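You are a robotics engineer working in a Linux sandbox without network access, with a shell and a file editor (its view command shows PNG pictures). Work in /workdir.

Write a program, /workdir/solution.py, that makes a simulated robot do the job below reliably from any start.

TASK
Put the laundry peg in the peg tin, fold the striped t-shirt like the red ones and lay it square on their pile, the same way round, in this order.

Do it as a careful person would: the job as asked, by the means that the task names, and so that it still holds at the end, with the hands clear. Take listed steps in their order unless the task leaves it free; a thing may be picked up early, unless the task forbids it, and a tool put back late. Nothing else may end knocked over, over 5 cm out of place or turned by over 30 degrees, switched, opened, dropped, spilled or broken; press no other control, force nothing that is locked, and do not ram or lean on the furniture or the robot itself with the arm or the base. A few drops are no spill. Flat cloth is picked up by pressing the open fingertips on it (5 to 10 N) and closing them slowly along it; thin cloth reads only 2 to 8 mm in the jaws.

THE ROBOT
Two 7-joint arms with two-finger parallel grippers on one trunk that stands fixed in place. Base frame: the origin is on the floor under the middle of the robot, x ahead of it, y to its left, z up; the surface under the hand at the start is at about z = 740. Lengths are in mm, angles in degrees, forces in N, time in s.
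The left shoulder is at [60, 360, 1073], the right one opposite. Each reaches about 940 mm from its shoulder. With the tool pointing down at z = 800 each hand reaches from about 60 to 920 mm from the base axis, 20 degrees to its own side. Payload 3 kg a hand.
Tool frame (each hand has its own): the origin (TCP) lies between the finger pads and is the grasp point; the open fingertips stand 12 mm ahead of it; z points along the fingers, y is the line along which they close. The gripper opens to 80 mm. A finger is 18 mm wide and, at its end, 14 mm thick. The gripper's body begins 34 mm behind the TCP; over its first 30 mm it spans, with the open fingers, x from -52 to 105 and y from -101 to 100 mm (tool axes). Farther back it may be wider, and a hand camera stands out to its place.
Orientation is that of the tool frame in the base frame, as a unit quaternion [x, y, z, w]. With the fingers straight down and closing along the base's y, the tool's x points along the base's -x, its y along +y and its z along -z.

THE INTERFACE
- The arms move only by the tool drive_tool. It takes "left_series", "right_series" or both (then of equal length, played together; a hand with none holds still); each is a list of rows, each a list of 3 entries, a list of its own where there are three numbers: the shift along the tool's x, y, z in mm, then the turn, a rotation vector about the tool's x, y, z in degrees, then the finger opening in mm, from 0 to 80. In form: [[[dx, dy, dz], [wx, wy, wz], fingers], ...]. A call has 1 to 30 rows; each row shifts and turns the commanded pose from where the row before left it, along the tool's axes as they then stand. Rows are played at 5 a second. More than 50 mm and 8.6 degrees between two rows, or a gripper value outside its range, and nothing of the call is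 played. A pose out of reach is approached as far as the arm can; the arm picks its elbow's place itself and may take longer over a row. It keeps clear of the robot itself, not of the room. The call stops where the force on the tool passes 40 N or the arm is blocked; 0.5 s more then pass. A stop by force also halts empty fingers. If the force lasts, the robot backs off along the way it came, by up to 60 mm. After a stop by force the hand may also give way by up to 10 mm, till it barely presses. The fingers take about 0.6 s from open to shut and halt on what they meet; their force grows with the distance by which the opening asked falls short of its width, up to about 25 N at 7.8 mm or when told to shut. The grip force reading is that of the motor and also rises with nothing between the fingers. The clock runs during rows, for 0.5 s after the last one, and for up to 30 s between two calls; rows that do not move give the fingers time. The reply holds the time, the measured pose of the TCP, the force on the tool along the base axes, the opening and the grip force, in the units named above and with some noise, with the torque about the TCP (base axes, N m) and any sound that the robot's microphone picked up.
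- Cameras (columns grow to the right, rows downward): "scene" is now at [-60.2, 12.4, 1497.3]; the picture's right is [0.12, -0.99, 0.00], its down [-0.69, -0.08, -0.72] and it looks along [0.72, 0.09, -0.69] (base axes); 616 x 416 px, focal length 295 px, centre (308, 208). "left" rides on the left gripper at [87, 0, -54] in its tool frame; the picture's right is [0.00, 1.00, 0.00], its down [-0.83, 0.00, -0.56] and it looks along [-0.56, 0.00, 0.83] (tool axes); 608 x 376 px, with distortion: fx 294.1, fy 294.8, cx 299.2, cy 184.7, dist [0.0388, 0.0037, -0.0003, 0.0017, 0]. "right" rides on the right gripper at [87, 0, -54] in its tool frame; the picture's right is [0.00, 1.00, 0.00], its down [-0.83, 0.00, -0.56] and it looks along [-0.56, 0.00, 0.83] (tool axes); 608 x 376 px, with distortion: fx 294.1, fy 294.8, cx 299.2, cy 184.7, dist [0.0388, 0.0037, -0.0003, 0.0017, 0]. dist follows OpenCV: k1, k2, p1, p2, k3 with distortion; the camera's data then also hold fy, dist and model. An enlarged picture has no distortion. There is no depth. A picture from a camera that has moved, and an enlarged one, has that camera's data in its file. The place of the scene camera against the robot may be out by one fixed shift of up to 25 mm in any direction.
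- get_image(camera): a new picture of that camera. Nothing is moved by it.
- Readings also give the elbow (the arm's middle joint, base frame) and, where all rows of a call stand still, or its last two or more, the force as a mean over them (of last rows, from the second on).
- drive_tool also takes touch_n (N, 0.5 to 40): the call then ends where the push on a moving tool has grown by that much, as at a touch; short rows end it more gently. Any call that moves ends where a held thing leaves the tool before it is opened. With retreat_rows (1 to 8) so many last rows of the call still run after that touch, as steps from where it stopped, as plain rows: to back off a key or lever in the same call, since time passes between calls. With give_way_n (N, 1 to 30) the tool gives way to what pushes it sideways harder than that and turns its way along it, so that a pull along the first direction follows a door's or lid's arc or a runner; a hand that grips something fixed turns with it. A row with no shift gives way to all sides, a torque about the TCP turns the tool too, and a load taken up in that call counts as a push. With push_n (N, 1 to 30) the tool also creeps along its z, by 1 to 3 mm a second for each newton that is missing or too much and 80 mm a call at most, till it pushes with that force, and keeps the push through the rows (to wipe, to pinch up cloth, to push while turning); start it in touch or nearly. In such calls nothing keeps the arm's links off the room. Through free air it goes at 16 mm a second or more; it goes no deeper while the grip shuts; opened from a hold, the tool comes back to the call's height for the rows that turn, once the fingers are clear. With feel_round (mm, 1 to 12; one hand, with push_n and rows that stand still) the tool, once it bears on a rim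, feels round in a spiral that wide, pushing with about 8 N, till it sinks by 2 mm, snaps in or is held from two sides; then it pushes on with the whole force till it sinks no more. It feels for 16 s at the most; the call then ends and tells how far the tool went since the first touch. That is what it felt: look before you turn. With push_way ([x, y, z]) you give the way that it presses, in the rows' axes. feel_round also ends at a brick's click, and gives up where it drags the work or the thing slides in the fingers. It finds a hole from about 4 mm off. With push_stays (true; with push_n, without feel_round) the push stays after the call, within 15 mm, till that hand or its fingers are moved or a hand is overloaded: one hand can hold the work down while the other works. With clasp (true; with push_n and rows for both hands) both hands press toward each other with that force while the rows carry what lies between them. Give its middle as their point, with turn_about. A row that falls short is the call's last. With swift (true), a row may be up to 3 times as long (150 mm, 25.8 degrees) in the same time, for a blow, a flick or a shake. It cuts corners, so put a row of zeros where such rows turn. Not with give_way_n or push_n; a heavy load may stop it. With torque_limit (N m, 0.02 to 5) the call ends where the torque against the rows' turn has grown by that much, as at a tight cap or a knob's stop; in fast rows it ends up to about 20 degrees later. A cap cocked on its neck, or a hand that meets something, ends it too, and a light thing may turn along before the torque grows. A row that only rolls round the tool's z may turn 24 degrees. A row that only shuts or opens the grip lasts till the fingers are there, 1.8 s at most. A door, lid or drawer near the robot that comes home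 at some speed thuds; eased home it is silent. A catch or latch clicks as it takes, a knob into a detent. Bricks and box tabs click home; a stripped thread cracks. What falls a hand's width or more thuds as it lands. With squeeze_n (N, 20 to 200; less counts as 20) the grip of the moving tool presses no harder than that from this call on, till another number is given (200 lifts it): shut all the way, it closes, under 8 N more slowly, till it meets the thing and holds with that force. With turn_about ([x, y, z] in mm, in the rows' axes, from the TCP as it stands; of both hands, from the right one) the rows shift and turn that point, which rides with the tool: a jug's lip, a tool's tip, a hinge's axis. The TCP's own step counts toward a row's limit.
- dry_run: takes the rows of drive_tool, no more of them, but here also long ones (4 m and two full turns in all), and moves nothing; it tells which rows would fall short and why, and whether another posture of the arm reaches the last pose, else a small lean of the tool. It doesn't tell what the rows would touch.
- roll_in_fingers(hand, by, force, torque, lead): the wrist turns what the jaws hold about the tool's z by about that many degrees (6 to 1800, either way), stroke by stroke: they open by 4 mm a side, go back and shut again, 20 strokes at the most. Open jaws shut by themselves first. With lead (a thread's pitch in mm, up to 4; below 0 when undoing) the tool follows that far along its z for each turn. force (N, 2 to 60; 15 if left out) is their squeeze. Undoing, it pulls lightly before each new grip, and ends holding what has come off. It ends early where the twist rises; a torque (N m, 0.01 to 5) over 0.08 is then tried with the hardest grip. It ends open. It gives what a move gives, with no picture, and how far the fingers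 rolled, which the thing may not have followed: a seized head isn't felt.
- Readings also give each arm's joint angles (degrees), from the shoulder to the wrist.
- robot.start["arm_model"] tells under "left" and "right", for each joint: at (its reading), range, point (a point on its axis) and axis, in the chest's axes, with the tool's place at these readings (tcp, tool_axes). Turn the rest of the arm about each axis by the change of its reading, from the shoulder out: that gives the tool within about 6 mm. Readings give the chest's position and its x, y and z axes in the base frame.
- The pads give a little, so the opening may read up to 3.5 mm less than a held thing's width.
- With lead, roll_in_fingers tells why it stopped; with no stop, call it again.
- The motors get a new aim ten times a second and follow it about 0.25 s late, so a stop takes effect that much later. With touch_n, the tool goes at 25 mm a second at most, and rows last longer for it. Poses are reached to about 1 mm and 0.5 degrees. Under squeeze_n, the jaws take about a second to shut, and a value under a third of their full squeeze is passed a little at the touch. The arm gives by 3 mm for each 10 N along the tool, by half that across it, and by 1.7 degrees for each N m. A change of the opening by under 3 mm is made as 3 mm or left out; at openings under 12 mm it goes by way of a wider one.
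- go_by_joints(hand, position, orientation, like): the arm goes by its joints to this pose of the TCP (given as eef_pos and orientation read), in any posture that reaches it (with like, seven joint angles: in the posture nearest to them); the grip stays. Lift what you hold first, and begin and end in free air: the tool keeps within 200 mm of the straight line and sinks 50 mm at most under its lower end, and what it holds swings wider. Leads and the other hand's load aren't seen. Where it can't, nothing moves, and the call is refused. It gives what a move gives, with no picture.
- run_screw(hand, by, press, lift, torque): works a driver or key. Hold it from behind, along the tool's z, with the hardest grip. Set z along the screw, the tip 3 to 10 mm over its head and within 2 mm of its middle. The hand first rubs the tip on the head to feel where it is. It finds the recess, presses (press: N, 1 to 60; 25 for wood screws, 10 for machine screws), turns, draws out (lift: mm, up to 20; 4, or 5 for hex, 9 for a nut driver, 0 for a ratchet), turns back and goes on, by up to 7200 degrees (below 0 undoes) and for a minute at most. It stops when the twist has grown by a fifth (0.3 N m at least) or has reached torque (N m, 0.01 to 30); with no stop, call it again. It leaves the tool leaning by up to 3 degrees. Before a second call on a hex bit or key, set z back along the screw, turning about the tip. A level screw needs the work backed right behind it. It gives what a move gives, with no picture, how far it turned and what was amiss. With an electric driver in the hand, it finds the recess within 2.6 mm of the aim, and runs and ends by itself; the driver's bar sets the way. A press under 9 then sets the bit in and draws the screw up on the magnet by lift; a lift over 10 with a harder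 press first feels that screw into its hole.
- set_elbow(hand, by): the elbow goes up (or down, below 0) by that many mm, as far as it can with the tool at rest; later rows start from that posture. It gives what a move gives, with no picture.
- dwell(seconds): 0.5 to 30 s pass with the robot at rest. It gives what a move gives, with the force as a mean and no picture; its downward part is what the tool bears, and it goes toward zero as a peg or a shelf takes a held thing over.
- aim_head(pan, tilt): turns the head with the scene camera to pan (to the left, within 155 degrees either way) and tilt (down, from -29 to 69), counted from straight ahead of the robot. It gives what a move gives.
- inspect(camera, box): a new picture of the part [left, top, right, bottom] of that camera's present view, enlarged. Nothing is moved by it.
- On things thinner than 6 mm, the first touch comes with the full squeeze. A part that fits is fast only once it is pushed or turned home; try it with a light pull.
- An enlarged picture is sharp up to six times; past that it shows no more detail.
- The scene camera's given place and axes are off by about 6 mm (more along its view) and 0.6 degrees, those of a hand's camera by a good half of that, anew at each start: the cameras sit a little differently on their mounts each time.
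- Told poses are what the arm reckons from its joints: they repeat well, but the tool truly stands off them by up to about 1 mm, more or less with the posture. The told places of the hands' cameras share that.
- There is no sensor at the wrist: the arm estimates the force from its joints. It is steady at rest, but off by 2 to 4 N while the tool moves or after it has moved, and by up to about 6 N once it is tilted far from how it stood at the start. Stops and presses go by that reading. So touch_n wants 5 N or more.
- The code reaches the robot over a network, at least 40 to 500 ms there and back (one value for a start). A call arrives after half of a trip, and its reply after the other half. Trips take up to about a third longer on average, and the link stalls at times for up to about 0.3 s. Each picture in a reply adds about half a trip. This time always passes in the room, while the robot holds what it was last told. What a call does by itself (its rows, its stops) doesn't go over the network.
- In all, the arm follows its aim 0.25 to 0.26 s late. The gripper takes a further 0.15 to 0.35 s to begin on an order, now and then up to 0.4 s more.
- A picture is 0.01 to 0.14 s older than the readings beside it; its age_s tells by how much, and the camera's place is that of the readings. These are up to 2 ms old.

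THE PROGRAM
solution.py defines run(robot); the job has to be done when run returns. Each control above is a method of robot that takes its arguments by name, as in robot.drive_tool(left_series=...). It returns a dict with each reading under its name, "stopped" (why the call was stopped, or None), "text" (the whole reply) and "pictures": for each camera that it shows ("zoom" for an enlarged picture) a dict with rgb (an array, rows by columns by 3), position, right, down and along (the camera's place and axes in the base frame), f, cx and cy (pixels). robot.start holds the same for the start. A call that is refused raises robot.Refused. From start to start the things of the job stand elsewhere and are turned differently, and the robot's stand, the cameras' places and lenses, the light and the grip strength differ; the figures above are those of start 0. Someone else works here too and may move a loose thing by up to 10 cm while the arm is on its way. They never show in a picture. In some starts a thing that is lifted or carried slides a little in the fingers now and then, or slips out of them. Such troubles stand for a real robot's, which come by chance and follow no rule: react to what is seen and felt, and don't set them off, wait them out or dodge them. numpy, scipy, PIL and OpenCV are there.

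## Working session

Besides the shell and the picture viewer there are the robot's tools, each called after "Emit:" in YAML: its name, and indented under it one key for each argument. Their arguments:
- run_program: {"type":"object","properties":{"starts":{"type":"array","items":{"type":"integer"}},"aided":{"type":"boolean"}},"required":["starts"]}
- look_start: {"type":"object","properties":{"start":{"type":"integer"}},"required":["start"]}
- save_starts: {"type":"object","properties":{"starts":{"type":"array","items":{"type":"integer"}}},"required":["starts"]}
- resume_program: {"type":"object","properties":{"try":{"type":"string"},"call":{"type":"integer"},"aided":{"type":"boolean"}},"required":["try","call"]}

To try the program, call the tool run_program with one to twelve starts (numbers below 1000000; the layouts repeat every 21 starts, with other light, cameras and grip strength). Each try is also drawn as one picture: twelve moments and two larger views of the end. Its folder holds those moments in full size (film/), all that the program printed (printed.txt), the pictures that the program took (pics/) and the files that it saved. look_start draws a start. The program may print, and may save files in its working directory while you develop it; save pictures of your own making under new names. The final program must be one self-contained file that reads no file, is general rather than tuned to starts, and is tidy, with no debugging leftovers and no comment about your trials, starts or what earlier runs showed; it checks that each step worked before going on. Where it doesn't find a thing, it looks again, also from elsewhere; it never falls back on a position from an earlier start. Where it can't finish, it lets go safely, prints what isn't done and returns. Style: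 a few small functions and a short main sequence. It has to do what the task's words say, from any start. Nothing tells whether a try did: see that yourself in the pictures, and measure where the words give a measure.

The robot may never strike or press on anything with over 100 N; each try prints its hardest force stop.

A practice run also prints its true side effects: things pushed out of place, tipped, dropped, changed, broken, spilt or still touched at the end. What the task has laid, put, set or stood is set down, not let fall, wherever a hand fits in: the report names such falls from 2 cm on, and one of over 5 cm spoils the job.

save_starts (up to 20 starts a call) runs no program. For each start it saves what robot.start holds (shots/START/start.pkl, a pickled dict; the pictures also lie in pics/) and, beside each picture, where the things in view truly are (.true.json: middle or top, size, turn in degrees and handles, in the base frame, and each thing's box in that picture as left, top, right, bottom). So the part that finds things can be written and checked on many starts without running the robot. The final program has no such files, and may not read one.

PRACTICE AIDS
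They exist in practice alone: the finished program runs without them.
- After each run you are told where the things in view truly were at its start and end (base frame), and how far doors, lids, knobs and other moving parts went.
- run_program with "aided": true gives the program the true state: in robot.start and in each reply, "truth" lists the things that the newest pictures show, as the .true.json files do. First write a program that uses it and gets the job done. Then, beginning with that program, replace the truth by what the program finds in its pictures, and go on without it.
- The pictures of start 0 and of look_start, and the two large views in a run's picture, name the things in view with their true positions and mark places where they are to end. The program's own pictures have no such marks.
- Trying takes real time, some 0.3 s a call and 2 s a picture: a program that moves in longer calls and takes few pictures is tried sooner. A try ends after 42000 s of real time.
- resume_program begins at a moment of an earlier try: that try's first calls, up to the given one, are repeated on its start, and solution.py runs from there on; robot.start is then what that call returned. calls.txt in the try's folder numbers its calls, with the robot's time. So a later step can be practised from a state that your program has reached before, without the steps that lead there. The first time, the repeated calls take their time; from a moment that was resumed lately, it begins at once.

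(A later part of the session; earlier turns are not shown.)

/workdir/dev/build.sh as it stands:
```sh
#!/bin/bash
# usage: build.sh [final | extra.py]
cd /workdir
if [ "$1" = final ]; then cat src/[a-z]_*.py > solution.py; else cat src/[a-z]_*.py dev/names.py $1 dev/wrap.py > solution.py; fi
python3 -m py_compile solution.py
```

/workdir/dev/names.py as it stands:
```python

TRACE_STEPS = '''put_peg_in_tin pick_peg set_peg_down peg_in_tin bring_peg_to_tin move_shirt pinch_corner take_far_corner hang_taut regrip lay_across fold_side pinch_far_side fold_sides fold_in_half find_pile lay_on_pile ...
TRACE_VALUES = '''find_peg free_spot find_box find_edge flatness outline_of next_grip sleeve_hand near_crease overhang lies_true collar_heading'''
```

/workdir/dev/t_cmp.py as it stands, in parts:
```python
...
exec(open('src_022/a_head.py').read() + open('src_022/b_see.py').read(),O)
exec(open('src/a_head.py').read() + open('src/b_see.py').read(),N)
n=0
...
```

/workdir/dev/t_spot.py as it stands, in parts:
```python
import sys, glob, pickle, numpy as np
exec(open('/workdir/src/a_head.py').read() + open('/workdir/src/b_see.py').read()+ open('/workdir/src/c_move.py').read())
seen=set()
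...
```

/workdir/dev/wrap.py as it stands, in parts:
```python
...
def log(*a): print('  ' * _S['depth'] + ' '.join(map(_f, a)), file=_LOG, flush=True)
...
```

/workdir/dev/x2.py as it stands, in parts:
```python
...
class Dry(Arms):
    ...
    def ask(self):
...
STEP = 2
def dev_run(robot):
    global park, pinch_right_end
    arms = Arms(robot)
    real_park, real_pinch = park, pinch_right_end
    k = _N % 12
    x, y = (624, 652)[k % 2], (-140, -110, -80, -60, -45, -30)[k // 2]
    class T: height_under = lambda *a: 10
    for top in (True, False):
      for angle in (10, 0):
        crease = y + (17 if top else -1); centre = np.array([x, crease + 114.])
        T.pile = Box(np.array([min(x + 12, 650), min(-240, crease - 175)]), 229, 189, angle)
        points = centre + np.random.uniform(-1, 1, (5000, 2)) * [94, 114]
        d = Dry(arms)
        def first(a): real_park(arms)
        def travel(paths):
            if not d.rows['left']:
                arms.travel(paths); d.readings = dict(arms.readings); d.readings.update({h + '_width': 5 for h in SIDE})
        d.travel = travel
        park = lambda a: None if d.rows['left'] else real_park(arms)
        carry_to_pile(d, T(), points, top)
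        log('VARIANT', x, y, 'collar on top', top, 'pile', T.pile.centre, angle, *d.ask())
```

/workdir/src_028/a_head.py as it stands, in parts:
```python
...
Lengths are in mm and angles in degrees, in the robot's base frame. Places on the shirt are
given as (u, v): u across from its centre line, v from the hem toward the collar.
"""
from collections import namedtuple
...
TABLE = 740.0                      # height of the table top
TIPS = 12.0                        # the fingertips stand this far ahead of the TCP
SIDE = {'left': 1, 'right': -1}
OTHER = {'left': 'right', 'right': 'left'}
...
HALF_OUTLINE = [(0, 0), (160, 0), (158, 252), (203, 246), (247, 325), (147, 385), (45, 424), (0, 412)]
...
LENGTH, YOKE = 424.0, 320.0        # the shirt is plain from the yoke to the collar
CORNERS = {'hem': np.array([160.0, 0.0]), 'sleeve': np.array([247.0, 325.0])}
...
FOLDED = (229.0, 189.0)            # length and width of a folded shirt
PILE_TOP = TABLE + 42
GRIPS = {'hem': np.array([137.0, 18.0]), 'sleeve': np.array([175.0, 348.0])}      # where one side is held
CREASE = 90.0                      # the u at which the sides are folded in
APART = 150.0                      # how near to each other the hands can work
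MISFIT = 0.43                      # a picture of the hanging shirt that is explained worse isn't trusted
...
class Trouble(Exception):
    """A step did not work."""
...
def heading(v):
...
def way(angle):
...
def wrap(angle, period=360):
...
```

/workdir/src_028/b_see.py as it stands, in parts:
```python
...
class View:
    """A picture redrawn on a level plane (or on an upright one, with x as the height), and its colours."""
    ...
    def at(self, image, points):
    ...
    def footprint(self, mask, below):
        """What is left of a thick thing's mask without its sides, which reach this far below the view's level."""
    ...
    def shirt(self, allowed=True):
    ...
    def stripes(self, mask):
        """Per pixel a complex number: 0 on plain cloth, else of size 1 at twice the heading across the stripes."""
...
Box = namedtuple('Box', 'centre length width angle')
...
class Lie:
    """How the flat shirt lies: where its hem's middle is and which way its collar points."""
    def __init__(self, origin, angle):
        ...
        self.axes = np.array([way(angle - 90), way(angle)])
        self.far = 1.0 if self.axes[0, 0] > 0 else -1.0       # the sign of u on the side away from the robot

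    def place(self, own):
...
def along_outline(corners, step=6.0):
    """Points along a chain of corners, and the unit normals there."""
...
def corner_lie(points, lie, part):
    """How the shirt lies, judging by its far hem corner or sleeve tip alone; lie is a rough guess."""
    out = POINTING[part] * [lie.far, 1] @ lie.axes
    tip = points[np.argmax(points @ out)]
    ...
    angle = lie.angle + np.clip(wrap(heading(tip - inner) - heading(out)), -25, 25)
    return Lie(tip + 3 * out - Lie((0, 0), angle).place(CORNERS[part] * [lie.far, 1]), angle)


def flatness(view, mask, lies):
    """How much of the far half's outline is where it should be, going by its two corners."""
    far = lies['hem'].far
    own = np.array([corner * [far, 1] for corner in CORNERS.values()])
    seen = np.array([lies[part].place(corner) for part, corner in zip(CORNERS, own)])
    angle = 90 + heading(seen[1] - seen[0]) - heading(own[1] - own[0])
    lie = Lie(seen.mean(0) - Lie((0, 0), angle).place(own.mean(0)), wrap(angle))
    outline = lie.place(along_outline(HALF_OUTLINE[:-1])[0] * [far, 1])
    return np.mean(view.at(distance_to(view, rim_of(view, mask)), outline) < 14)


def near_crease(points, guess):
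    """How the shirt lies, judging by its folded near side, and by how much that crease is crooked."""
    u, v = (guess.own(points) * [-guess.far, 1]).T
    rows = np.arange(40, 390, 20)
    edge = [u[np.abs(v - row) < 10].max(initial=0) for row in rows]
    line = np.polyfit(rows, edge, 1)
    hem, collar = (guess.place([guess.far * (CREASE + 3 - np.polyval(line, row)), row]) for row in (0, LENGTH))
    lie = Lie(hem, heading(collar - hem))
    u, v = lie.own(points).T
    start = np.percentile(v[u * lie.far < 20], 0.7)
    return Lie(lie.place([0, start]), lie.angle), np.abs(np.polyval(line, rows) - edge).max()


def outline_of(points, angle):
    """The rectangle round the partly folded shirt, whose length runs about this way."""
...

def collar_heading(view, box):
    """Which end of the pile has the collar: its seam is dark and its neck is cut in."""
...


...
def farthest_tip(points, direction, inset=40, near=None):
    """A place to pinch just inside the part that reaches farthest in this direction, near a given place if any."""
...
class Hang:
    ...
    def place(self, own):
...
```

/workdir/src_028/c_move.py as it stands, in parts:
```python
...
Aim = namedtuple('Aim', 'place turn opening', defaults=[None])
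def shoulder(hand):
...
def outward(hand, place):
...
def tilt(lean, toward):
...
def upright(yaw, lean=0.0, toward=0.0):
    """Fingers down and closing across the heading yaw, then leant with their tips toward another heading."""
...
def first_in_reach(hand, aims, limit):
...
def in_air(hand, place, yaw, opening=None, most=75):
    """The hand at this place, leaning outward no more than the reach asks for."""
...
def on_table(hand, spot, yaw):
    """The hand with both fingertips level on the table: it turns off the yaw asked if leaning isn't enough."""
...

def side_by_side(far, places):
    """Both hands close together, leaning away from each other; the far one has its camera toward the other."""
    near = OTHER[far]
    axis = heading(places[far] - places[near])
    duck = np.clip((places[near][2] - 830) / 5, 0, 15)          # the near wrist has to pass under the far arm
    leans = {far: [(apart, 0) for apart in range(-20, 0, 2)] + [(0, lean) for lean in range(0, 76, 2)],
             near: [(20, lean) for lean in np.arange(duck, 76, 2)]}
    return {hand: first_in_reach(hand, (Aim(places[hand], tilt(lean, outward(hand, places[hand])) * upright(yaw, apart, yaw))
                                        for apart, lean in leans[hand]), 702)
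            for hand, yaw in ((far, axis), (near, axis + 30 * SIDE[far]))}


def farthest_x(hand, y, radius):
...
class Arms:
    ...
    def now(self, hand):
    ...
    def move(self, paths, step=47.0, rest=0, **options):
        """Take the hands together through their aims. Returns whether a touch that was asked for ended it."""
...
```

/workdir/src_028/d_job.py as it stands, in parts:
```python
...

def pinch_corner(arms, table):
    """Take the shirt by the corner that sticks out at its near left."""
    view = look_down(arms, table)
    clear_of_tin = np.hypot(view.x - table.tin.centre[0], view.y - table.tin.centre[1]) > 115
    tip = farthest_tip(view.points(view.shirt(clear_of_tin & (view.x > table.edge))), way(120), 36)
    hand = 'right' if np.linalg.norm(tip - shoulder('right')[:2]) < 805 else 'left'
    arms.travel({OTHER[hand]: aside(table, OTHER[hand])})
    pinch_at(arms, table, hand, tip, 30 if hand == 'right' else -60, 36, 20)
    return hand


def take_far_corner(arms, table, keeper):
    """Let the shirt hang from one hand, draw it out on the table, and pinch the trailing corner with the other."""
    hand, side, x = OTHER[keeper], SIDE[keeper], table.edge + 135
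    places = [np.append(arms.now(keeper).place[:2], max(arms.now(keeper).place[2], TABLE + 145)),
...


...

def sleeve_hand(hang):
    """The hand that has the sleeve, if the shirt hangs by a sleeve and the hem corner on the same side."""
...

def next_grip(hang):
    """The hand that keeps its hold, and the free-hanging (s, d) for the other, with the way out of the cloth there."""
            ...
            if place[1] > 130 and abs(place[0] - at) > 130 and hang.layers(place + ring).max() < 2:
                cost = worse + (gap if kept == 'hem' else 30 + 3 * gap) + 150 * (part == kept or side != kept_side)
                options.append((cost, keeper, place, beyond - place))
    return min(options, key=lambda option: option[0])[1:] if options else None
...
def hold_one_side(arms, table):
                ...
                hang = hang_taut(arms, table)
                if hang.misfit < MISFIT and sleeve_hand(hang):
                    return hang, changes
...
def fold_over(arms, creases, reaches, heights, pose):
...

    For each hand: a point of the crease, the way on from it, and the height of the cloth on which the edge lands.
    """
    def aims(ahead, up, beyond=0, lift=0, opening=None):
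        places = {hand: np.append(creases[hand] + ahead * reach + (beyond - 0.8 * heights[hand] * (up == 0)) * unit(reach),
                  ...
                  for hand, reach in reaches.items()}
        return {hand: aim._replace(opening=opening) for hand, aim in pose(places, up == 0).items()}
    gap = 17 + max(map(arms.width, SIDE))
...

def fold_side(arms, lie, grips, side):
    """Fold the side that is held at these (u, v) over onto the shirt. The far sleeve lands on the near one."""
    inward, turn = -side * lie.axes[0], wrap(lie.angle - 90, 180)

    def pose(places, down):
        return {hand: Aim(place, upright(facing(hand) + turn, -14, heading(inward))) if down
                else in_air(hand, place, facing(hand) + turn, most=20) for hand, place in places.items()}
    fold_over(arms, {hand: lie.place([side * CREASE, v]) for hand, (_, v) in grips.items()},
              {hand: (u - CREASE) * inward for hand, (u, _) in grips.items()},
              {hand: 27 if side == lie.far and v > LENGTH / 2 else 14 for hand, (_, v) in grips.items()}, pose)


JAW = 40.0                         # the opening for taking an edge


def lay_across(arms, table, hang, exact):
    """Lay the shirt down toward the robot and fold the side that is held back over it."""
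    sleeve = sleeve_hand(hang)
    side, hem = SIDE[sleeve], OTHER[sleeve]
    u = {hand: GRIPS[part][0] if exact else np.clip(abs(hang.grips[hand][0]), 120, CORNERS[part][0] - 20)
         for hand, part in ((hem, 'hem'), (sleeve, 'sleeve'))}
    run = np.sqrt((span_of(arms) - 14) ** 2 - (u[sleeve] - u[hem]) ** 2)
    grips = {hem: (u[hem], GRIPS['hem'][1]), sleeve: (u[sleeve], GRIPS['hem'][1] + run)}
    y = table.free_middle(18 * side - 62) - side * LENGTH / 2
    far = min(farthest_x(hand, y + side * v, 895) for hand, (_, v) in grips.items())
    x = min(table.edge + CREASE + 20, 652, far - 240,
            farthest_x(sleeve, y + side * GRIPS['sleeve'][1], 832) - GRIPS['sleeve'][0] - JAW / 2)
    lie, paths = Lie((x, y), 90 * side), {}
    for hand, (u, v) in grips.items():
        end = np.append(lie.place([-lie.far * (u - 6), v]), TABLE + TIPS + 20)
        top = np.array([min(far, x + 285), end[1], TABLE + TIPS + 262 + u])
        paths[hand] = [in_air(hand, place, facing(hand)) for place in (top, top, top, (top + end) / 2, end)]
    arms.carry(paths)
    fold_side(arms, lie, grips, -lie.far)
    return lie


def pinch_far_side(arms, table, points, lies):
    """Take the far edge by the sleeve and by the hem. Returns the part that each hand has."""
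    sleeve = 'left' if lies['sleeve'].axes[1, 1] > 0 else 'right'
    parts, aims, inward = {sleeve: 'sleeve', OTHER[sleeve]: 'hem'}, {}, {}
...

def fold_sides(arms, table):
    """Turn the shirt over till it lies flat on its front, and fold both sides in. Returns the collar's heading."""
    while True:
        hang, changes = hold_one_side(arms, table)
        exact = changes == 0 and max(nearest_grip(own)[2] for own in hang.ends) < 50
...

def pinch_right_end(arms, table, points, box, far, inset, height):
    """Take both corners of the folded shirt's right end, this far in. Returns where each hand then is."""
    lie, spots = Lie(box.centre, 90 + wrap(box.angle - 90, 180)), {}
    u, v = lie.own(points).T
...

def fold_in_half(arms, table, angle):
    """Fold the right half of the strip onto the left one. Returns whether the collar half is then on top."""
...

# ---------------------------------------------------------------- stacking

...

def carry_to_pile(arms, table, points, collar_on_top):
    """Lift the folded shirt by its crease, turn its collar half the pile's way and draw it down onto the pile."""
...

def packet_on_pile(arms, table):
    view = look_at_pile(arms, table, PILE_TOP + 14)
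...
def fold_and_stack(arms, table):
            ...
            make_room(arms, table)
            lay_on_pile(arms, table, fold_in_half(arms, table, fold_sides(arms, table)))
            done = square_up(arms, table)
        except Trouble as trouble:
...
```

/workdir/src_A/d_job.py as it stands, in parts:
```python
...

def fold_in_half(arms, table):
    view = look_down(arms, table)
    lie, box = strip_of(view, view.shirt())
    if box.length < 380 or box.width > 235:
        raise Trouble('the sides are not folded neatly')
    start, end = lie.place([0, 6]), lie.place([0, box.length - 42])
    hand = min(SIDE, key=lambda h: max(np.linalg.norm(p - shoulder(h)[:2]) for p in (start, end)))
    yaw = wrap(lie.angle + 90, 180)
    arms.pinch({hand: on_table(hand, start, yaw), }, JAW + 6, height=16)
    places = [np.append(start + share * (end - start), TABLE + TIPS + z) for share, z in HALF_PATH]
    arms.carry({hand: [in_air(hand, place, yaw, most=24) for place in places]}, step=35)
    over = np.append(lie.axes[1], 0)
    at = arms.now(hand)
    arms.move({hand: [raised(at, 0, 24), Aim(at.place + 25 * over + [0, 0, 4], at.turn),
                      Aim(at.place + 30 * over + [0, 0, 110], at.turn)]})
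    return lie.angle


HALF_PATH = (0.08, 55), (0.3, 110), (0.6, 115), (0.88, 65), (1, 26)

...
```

```bash
cd /workdir; python3 - <<'E'
import re
def sub(path, pairs):
    s=open(path).read()
    for a,b in pairs:
        assert s.count(a)==1,(path,a,s.count(a))
        s=s.replace(a,b)
    open(path,'w').write(s)
sub('src/a_head.py',[
("""given as (u, v): u across from its centre line, v from the hem toward the collar.
""","""given as (u, v): u across from its centre line, v from the hem toward the collar. The shirt is
folded lying across the table with its collar to the left, so u grows away from the robot.
"""),
("CREASE = 90.0 ","PARTS = {'left': 'sleeve', 'right': 'hem'}\nCREASE = 90.0 "),
])
sub('src/b_see.py',[
("""        self.far = 1.0 if self.axes[0, 0] > 0 else -1.0       # the sign of u on the side away from the robot
""",""),
("POINTING[part] * [lie.far, 1] @ lie.axes","POINTING[part] @ lie.axes"),
("place(CORNERS[part] * [lie.far, 1]), angle)","place(CORNERS[part]), angle)"),
("""    far = lies['hem'].far
    own = np.array([corner * [far, 1] for corner in CORNERS.values()])
""","""    own = np.array(list(CORNERS.values()))
"""),
("along_outline(HALF_OUTLINE[:-1])[0] * [far, 1])","along_outline(HALF_OUTLINE[:-1])[0])"),
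("""    u, v = (guess.own(points) * [-guess.far, 1]).T
    rows = np.arange(40, 390, 20)
    edge = [u[np.abs(v - row) < 10].max(initial=0) for row in rows]
""","""    rows = np.arange(40, 390, 20)
    edge = side_edge(guess.own(points), rows, -1)
"""),
("[guess.far * (CREASE + 3 - np.polyval(line, row)), row]","[CREASE + 3 - np.polyval(line, row), row]"),
("v[u * lie.far < 20]","v[u < 20]"),
("def near_crease(points, guess):",'''def side_edge(own, rows, side):
    """How far these (u, v) reach to one side, in each row."""
    return np.array([(side * own[np.abs(own[:, 1] - row) < 5, 0]).max(initial=0) for row in rows])


def near_crease(points, guess):'''),
("def collar_heading(view, box):",'''def bulge(points, box):
    """The most by which a part of the folded shirt sticks out of one of its sides."""
    own, rows = Lie(box.centre, box.angle).own(points), np.arange(15 - box.length / 2, box.length / 2 - 25, 8)
    return max(edge.max() - np.median(edge) for edge in (side_edge(own, rows, side) for side in (1, -1)))


def collar_heading(view, box):'''),
])
sub('src/c_move.py',[
('''def side_by_side(far, places):
    """Both hands close together, leaning away from each other; the far one has its camera toward the other."""
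''','''def side_by_side(far, places, flip=0.0):
    """Both hands close together, leaning away from each other; the far one has its camera toward the other.

    The near hand stands askew. As the held cloth flips over (from 0 to 1), it turns the other way so as not to twist it.
    """
'''),
("for apart in range(-20, 0, 2)]","for apart in range(-8, 0, 2)]"),
("""    return {hand: first_in_reach(hand, (Aim(places[hand], tilt(lean, outward(hand, places[hand])) * upright(yaw, apart, yaw))
                                        for apart, lean in leans[hand]), 702)
            for hand, yaw in ((far, axis), (near, axis + 30 * SIDE[far]))}
""","""    return {hand: first_in_reach(hand, (Aim(places[hand], tilt(lean, outward(hand, places[hand]))
                                            * upright(axis + skew * (1 - 2 * flip), apart, axis + skew))
                                        for apart, lean in leans[hand]), 702)
            for hand, skew in ((far, 0), (near, 30 * SIDE[far]))}
"""),
])
s=open('src/d_job.py').read()
def between(s,a,b,new):
    i=s.index(a); j=s.index(b,i); return s[:i]+new+s[j:]
s=between(s,"def pinch_corner(","def take_far_corner(",'''def pinch_corner(arms, table):
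    """Take the shirt by the corner that sticks out at its near left. Plain cloth, near the collar, is for the left hand."""
    view = look_down(arms, table)
    clear_of_tin = np.hypot(view.x - table.tin.centre[0], view.y - table.tin.centre[1]) > 115
    mask = view.shirt(clear_of_tin & (view.x > table.edge))
    tip = farthest_tip(view.points(mask), way(120), 36)
    hand = 'left' if abs(view.at(view.stripes(mask), tip)) < 0.5 else 'right'
    hand = hand if np.linalg.norm(tip - shoulder(hand)[:2]) < 805 else OTHER[hand]
    arms.travel({OTHER[hand]: aside(table, OTHER[hand])})
    pinch_at(arms, table, hand, tip, 30 if hand == 'right' else -60, 36, 20)
    return hand


''')
s=between(s,"def sleeve_hand(","def next_grip(",'''def hangs_by_one_side(hang):
    """Whether the left hand has a sleeve, and the right one the hem corner on the same side."""
    parts, sides, gaps = zip(*map(nearest_grip, hang.ends))
    near = [gap < 80 or (abs(u) > 75 and v > 360) for gap, (u, v) in zip(gaps, hang.ends)]
    return hang.misfit < MISFIT and parts == tuple(PARTS.values()) and sides[0] == sides[1] and all(near)


''')
s=s.replace("""                cost = worse + (gap if kept == 'hem' else 30 + 3 * gap) + 150 * (part == kept or side != kept_side)
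""","""                diagonal = int(side != kept_side)
                changes_left = 2 if part == kept else diagonal if kept == PARTS[keeper] else 4 - diagonal
                cost = worse + (gap if kept == 'hem' else 30 + 3 * gap) + 150 * changes_left
""")
s=s.replace("if hang.misfit < MISFIT and sleeve_hand(hang):","if hangs_by_one_side(hang):")
s=s.replace("for hand, aim in pose(places, up == 0).items()}","for hand, aim in pose(places, (ahead + 1) / 2).items()}")
s=s.replace("""    For each hand: a point of the crease, the way on from it, and the height of the cloth on which the edge lands.
""","""    For each hand: a point of the crease, the way on from it, and the height of the cloth on which the edge lands.
    pose gives the hands' aims for their places and the share of the fold that is done.
""")
s=between(s,"def fold_side(","def pinch_right_end(",'''def fold_side(arms, lie, grips, side):
    """Fold the near (-1) or far (1) side, held at these (u, v), onto the shirt. The far sleeve lands on the near one."""
    inward, turn = -side * lie.axes[0], lie.angle - 90

    def pose(places, done):
        return {hand: Aim(place, upright(facing(hand) + turn, -14, heading(inward))) if done == 1
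                else in_air(hand, place, facing(hand) + turn, most=20) for hand, place in places.items()}
    fold_over(arms, {hand: lie.place([side * CREASE, v]) for hand, (_, v) in grips.items()},
              {hand: (u - CREASE) * inward for hand, (u, _) in grips.items()}, {'left': 27 if side > 0 else 14, 'right': 14}, pose)


JAW = 40.0                         # the opening for taking an edge


def lay_across(arms, table, hang, exact):
    """Lay the shirt down toward the robot and fold the side that is held back over it."""
    u = {hand: GRIPS[part][0] if exact else np.clip(abs(hang.grips[hand][0]), 120, CORNERS[part][0] - 20)
         for hand, part in PARTS.items()}
    run = np.sqrt((span_of(arms) - 14) ** 2 - (u['left'] - u['right']) ** 2)
    grips = {'left': (u['left'], GRIPS['hem'][1] + run), 'right': (u['right'], GRIPS['hem'][1])}
    y = table.free_middle(-44) - LENGTH / 2
    far = min(farthest_x(hand, y + v, 895) for hand, (_, v) in grips.items())
    x = min(table.edge + CREASE + 20, 652, far - 240,
            farthest_x('left', y + GRIPS['sleeve'][1], 832) - GRIPS['sleeve'][0] - JAW / 2)
    lie, paths = Lie((x, y), 90), {}
    for hand, (u, v) in grips.items():
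        end = np.append(lie.place([6 - u, v]), TABLE + TIPS + 20)
        top = np.array([min(far, x + 285), end[1], TABLE + TIPS + 262 + u])
        paths[hand] = [in_air(hand, place, facing(hand)) for place in (top, top, top, (top + end) / 2, end)]
    arms.carry(paths)
    fold_side(arms, lie, grips, -1)
    return lie


def pinch_far_side(arms, table, points, lies, to_fold):
    """Take the far edge by the sleeve and by the hem. To fold the sleeve, take it nearer to its tip."""
    aims, inward = {}, {}
    for hand, part in PARTS.items():
        lie = lies[part]
        u, v = GRIPS[part] + [JAW / 2, 0]
        if part == 'sleeve':
            own, u = lie.own(points), u + 20 * to_fold
            v = min(v + 4, own[np.abs(own[:, 0] - u) < 5, 1].max(initial=v - 20 * to_fold) - 15)
        x, y = lie.place([u, v])
        aims[hand] = on_table(hand, [min(x, farthest_x(hand, y, 835)), y], facing(hand) + lie.angle - 90)
        inward[hand] = -lie.axes[0]
    arms.pinch(aims, JAW, table.height_under(aims, 10), inward)


def lies_true(lie, lies):
    """Whether the far corners are where the near crease says they should be."""
    hem, sleeve = (lie.own(lies[part].place(corner)) - corner for part, corner in CORNERS.items())
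    return np.all(np.abs(hem) < [30, 35]) and np.all(np.abs(sleeve + [9, 10]) < [36, 50])


def fold_sides(arms, table):
    """Turn the shirt over till it lies flat on its front, and fold both sides in."""
    uneven = 0
    while True:
        hang, changes = hold_one_side(arms, table)
        exact = changes == 0 and max(nearest_grip(own)[2] for own in hang.ends) < 50
        try:
            guess = lay_across(arms, table, hang, exact)
            view = look_down(arms, table)
            mask = view.shirt()
            points = view.points(mask)
            lies = {part: corner_lie(points, guess, part) for part in CORNERS}
            flat = flatness(view, mask, lies)
            uneven += int(flat < 0.6) + 2 * int(flat < 0.22)
            if uneven > 2:              # it is twisted in itself: let it hang from one corner again
                uneven = 0
                continue
            lie, crooked = near_crease(points, guess)
            ready = exact and hang.front and flat > 0.6 and crooked < 16 and lies_true(lie, lies)
            pinch_far_side(arms, table, points, lies, ready)
            if ready:
                return fold_side(arms, lie, {hand: (lie.own(arms.now(hand).place[:2])[0], 1.025 * GRIPS[part][1] - 4)
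                                             for hand, part in PARTS.items()}, 1)
        except Slip:
            free_empty_hands(arms)


''')
s=s.replace("lie, spots = Lie(box.centre, 90 + wrap(box.angle - 90, 180)), {}","lie, spots = Lie(box.centre, box.angle), {}")
s=between(s,"def fold_in_half(","# ---------------------------------------------------------------- stacking",'''def fold_in_half(arms, table):
    """Fold the hem half of the strip onto the collar half."""
    view = look_down(arms, table, 480, TABLE + 8)
    points = view.points(view.shirt())
    strip = outline_of(points, 90)
    if strip.length < 385 or abs(strip.width - FOLDED[1]) > 25 or bulge(points, strip) > 18:
        raise Trouble('the sides are not folded neatly')
    spots, leftward = pinch_right_end(arms, table, points, strip, 'right', 30, 13), way(strip.angle)
    crease = strip.centre + (strip.length / 2 - FOLDED[0] + 21) * leftward          # it will roll out a little when lifted
    reaches = {hand: (crease - spot) @ leftward * leftward for hand, spot in spots.items()}

    def pose(places, done):
        aims, share = side_by_side('right', places, done), np.clip((places['left'][1] + 40) / 130, 0, 1)
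        dodge = tilt(-20 * share, 90) * tilt(5 * share, 0)          # the left wrist makes way for the right forearm
        return {**aims, 'left': aims['left']._replace(turn=dodge * aims['left'].turn)}
    fold_over(arms, {hand: spots[hand] + reaches[hand] for hand in SIDE}, reaches, dict.fromkeys(SIDE, 22), pose)


''')
s=between(s,"def carry_to_pile(","def packet_on_pile(",'''def carry_to_pile(arms, table, points):
    """Lift the folded shirt by its crease, turn its collar half the pile's way and draw it down onto the pile."""
    packet, pile = outline_of(points, 90), table.pile
    far, inset = 'left' if abs(wrap(pile.angle)) < 90 else 'right', 26
    spots = pinch_right_end(arms, table, points, packet, far, inset, 19)
    start, axis = (spots['left'] + spots['right']) / 2, heading(spots[far] - spots[OTHER[far]])
    end = pile.centre + (inset - packet.length / 2) * way(pile.angle)
    angle, hang = pile.angle + 3 * SIDE[far], packet.length - inset          # the hanging cloth lags behind the turn
    across = wrap(angle, 180) + 90 * SIDE[far]

    def aims(middle, axis, z, flip):
        return side_by_side(far, {hand: np.append(middle + half * way(axis), z + TIPS)
                                  for hand, half in ((far, APART / 2), (OTHER[far], -APART / 2))}, flip)

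    def over(run, up, flip=1.0, lean=0, opening=None):
        return {hand: Aim(aim.place, tilt(lean, angle) * aim.turn, opening)
                for hand, aim in aims(end + run * way(angle), across, PILE_TOP + up, flip).items()}
    top, turn = end + (hang + 25) * way(angle), wrap(across - axis)
    arms.carry(in_turn(aims(start + [0, 30], axis, TABLE + 100, 0.2), aims(start + [0, 30], axis + 0.25 * turn, TABLE + 195, 0.4),
                       aims(0.75 * start + 0.25 * top, axis + 0.55 * turn, PILE_TOP + hang + 30, 0.5),
                       over(hang + 25, hang + 27, 0.5)), step=30, rest=3)
    arms.carry(in_turn(over(hang - 8, hang - 20, 0.6), over(hang / 2, hang / 2 - 8, 0.8), over(35, 36, lean=12),
                       over(0, 18, lean=20)), step=28)
    gap = 20 + max(map(arms.width, SIDE))
    arms.move(in_turn(*[over(-9, 17, lean=20, opening=gap)] * 3, over(-24, 60, lean=20), over(-30, 130)), step=35)
    arms.travel({hand: Aim(arms.now(hand).place + [0, 130 * SIDE[hand], 60], arms.now(hand).turn) for hand in SIDE})
    park(arms)


def lay_on_pile(arms, table):
    view = look_down(arms, table, 400, TABLE + 16)
    points = view.points(view.shirt())
    packet = outline_of(points, 90)
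    if abs(packet.length - FOLDED[0] + 12) > 30 or abs(packet.width - FOLDED[1]) > 27 or bulge(points, packet) > 20:
        raise Trouble('the shirt is not folded neatly')
    find_pile(arms, table)
    draw_pile(arms, table, np.array([min(table.edge + 122, 650), min(-240, packet.centre[1] - packet.length / 2 - 175)]))
    view = look_at(arms, 'left', packet.centre, 400, TABLE + 22, others={'right': aside(table, 'right')})
    carry_to_pile(arms, table, view.points(view.shirt()))


''')
s=s.replace("""            lay_on_pile(arms, table, fold_in_half(arms, table, fold_sides(arms, table)))
""","""            fold_sides(arms, table)
            fold_in_half(arms, table)
            lay_on_pile(arms, table)
""")
open('src/d_job.py','w').write(s)
E
grep -n "\.far\|sleeve_hand" src/*.py
cat > dev/t_chk.py <<'E'
import sys,glob,pickle,numpy as np,cv2
G={}; exec(''.join(open(f'/workdir/src/{n}.py').read() for n in ('a_head','b_see','c_move','d_job')),G); globals().update(G)
def V(f):
    pic,a,k,truth=pickle.load(open(f,'rb')); return View(pic,*a,**k),truth
for d in sorted(glob.glob(sys.argv[1])):
    out=[]
    for f in sorted(glob.glob(d+'/*.pkl')):
        n=f.split('/')[-1][:-4]
        try:
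            if 'pinch_corner' in n:
                v,t=V(f); m=v.shirt(); tip=farthest_tip(v.points(m),way(120),36); out.append(f'{n[:3]} stripes {abs(v.at(v.stripes(m),tip)):.2f}')
            if 'fold_in_half' in n or 'lay_on_pile' in n:
                v,t=V(f); p=v.points(v.shirt()); b=outline_of(p,90); out.append(f'{n[:8]} {b.length:.0f}x{b.width:.0f} b{bulge(p,b):.0f}')
            if 'packet_on_pile' in n:
                v,t=V(f); p=v.points(v.footprint(v.shirt(),12)); b=outline_of(p,10); out.append(f'{n[:3]}P b{bulge(p,b):.0f}')
        except Trouble as e: out.append(n+' '+str(e))
    print(d.split('/')[-1],' | '.join(out))
E
python3 dev/t_chk.py 'runs/028_start*'; python3 dev/t_chk.py 'runs/02[235]_start*' | cut -c1-200
```

```text
028_start63 v11 stripes 1.00 | v23_fold 423x188 b5 | v24_lay_ 219x193 b3 | v27_lay_ 214x190 b4 | v28P b25 | v29P b22 | v30P b22 | v32P b21 | v33P b20 | v34P b21
028_start66 v11 stripes 1.00 | v31_fold 400x182 b5 | v32_lay_ 222x184 b4 | v35_lay_ 223x183 b3 | v36P b16 | v38P b12 | v39P b13 | v40P b10
028_start69 v06 stripes 1.00 | v18 stripes 1.00 | v34_fold 419x194 b5 | v35_lay_ 218x194 b2 | v38_lay_ 219x204 b6 | v39P b6 | v40P b6 | v41P b8 | v43P b10 | v44P b10 | v45P b10
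028_start71 v13 stripes 1.00 | v21 stripes 0.24 | v39_fold 419x195 b4 | v42 stripes 1.00 | v54_fold 399x193 b28 | v55_lay_ 224x200 b16 | v58_lay_ 228x203 b24
028_start72 v19 stripes 1.00 | v35_fold 409x187 b10 | v36_lay_ 222x188 b4 | v39_lay_ 219x184 b5 | v40P b7 | v42P b6 | v43P b8 | v44P b12
028_start73 v11 stripes 1.00 | v27_fold 426x180 b5 | v28_lay_ 212x187 b4 | v31_lay_ 208x183 b2 | v32P b18 | v33P b16 | v34P b15 | v36P b12 | v37P b11 | v38P b11
028_start74 v14 stripes 1.00 | v32_fold 419x186 b4 | v33_lay_ 217x193 b4 | v36_lay_ 215x192 b3 | v37P b14 | v39P b14 | v40P b21 | v41P b17
028_start75 v13 stripes 1.00
028_start77 v11 stripes 1.00 | v21_fold 416x179 b7 | v22_lay_ 213x184 b6 | v25_lay_ 210x179 b6 | v26P b16 | v27P b14 | v28P b14 | v30P b14 | v31P b15 | v32P b10
028_start79 v11 stripes 1.00 | v24_fold 423x190 b7 | v25_lay_ 213x195 b2 | v28_lay_ 214x197 b5 | v29P b11 | v30P b11 | v31P b10 | v33P b10 | v34P b8 | v35P b4
028_start82 v11 stripes 1.00 | v25_fold 433x183 b2 | v26_lay_ 212x189 b2 | v29_lay_ 207x183 b1 | v30P b5 | v31P b5 | v33P b4 | v34P b2 | v35P b2
028_start83 v10 stripes 1.00 | v24_fold 412x182 b8 | v25_lay_ 221x182 b2 | v28_lay_ 218x182 b4 | v29P b19 | v30P b21 | v31P b19 | v33P b19 | v34P b20 | v35P b14
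022_start26 v21 stripes 1.00 | v27 stripes 1.00 | v37_fold 422x181 b6 | v38 stripes 1.00
022_start29 v21 stripes 1.00
022_start42 v14 stripes 1.00
022_start43 v21 stripes 1.00
022_start44 v18 stripes 1.00 | v28_fold 420x191 b11 | v29_lay_ 222x196 b7 | v32_lay_ 228x198 b8 | v35 stripes 1.00 | v38 stripes 0.65
022_start45 v16 stripes 1.00 | v25_fold 421x182 b3 | v26_lay_ 230x188 b3 | v29_lay_ 239x196 b5 | v32 stripes 1.00 | v36 stripes 1.00
022_start46 v17 stripes 1.00 | v33_fold 419x188 b11 | v34 stripes 1.00
022_start49 v17 stripes 1.00 | v29_fold 423x183 b5 | v30 stripes 1.00
022_start51 v18 stripes 1.00
022_start55 v18 stripes 1.00 | v30_fold 428x181 b7 | v31_lay_ 228x190 b8 | v34_lay_ 224x191 b8
022_start57 v19 stripes 1.00 | v20 stripes 1.00 | v21 stripes 1.00
022_start59 v18 stripes 1.00 | v28_fold 426x184 b9 | v29_lay_ 210x192 b2 | v32_lay_ 211x194 b4 | v35 stripes 1.00 | v39 stripes 1.00
023_start0 
023_start1 
023_start10 
023_start11 
023_start2 
023_start3 
023_start4 
023_start5 
023_start6 
023_start7 
023_start8 
023_start9 
025_start4 
025_start9 
```

```bash
cd /workdir; python3 - <<'E'
s=open('dev/x2.py').read()
i=s.index('def dev_run')
s=s[:i]+'''def dev_run(robot):
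    global park, look_down
    arms = Arms(robot)
    real_park = park
    k = _N % 12
    x, y = (624, 652)[k % 2], (-140, -110, -80, -60, -44, -20)[k // 2]
    class T: height_under = lambda *a: 10
    for step in ('half', 'carry'):
        crease = y + 4; centre = np.array([x, crease + 106.])
        T.pile = Box(np.array([min(x + 12, 650), min(-240, crease - 175)]), 229, 189, 10)
        d = Dry(arms)
        def travel(paths):
            if not d.rows['left']:
                arms.travel(paths); d.readings = dict(arms.readings); d.readings.update({h + '_width': 5 for h in SIDE})
        d.travel = travel
        park = lambda a: None if d.rows['left'] else real_park(arms)
        if step == 'carry':
            carry_to_pile(d, T(), centre + np.random.uniform(-1, 1, (9000, 2)) * [94, 106])
        else:
            class V:
                shirt = lambda s: None
                points = lambda s, m: np.array([x, y]) + np.random.uniform(-1, 1, (19000, 2)) * [94, 212]
            look_down = lambda *a: V()
            fold_in_half(d, T())
        log('VARIANT', x, y, step, *d.ask())
'''
open('dev/x2.py','w').write(s)
s=open('dev/names.py').read().replace('sleeve_hand','bulge')
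open('dev/names.py','w').write(s)
E
dev/build.sh dev/x2.py
```

```text
(no output)
```

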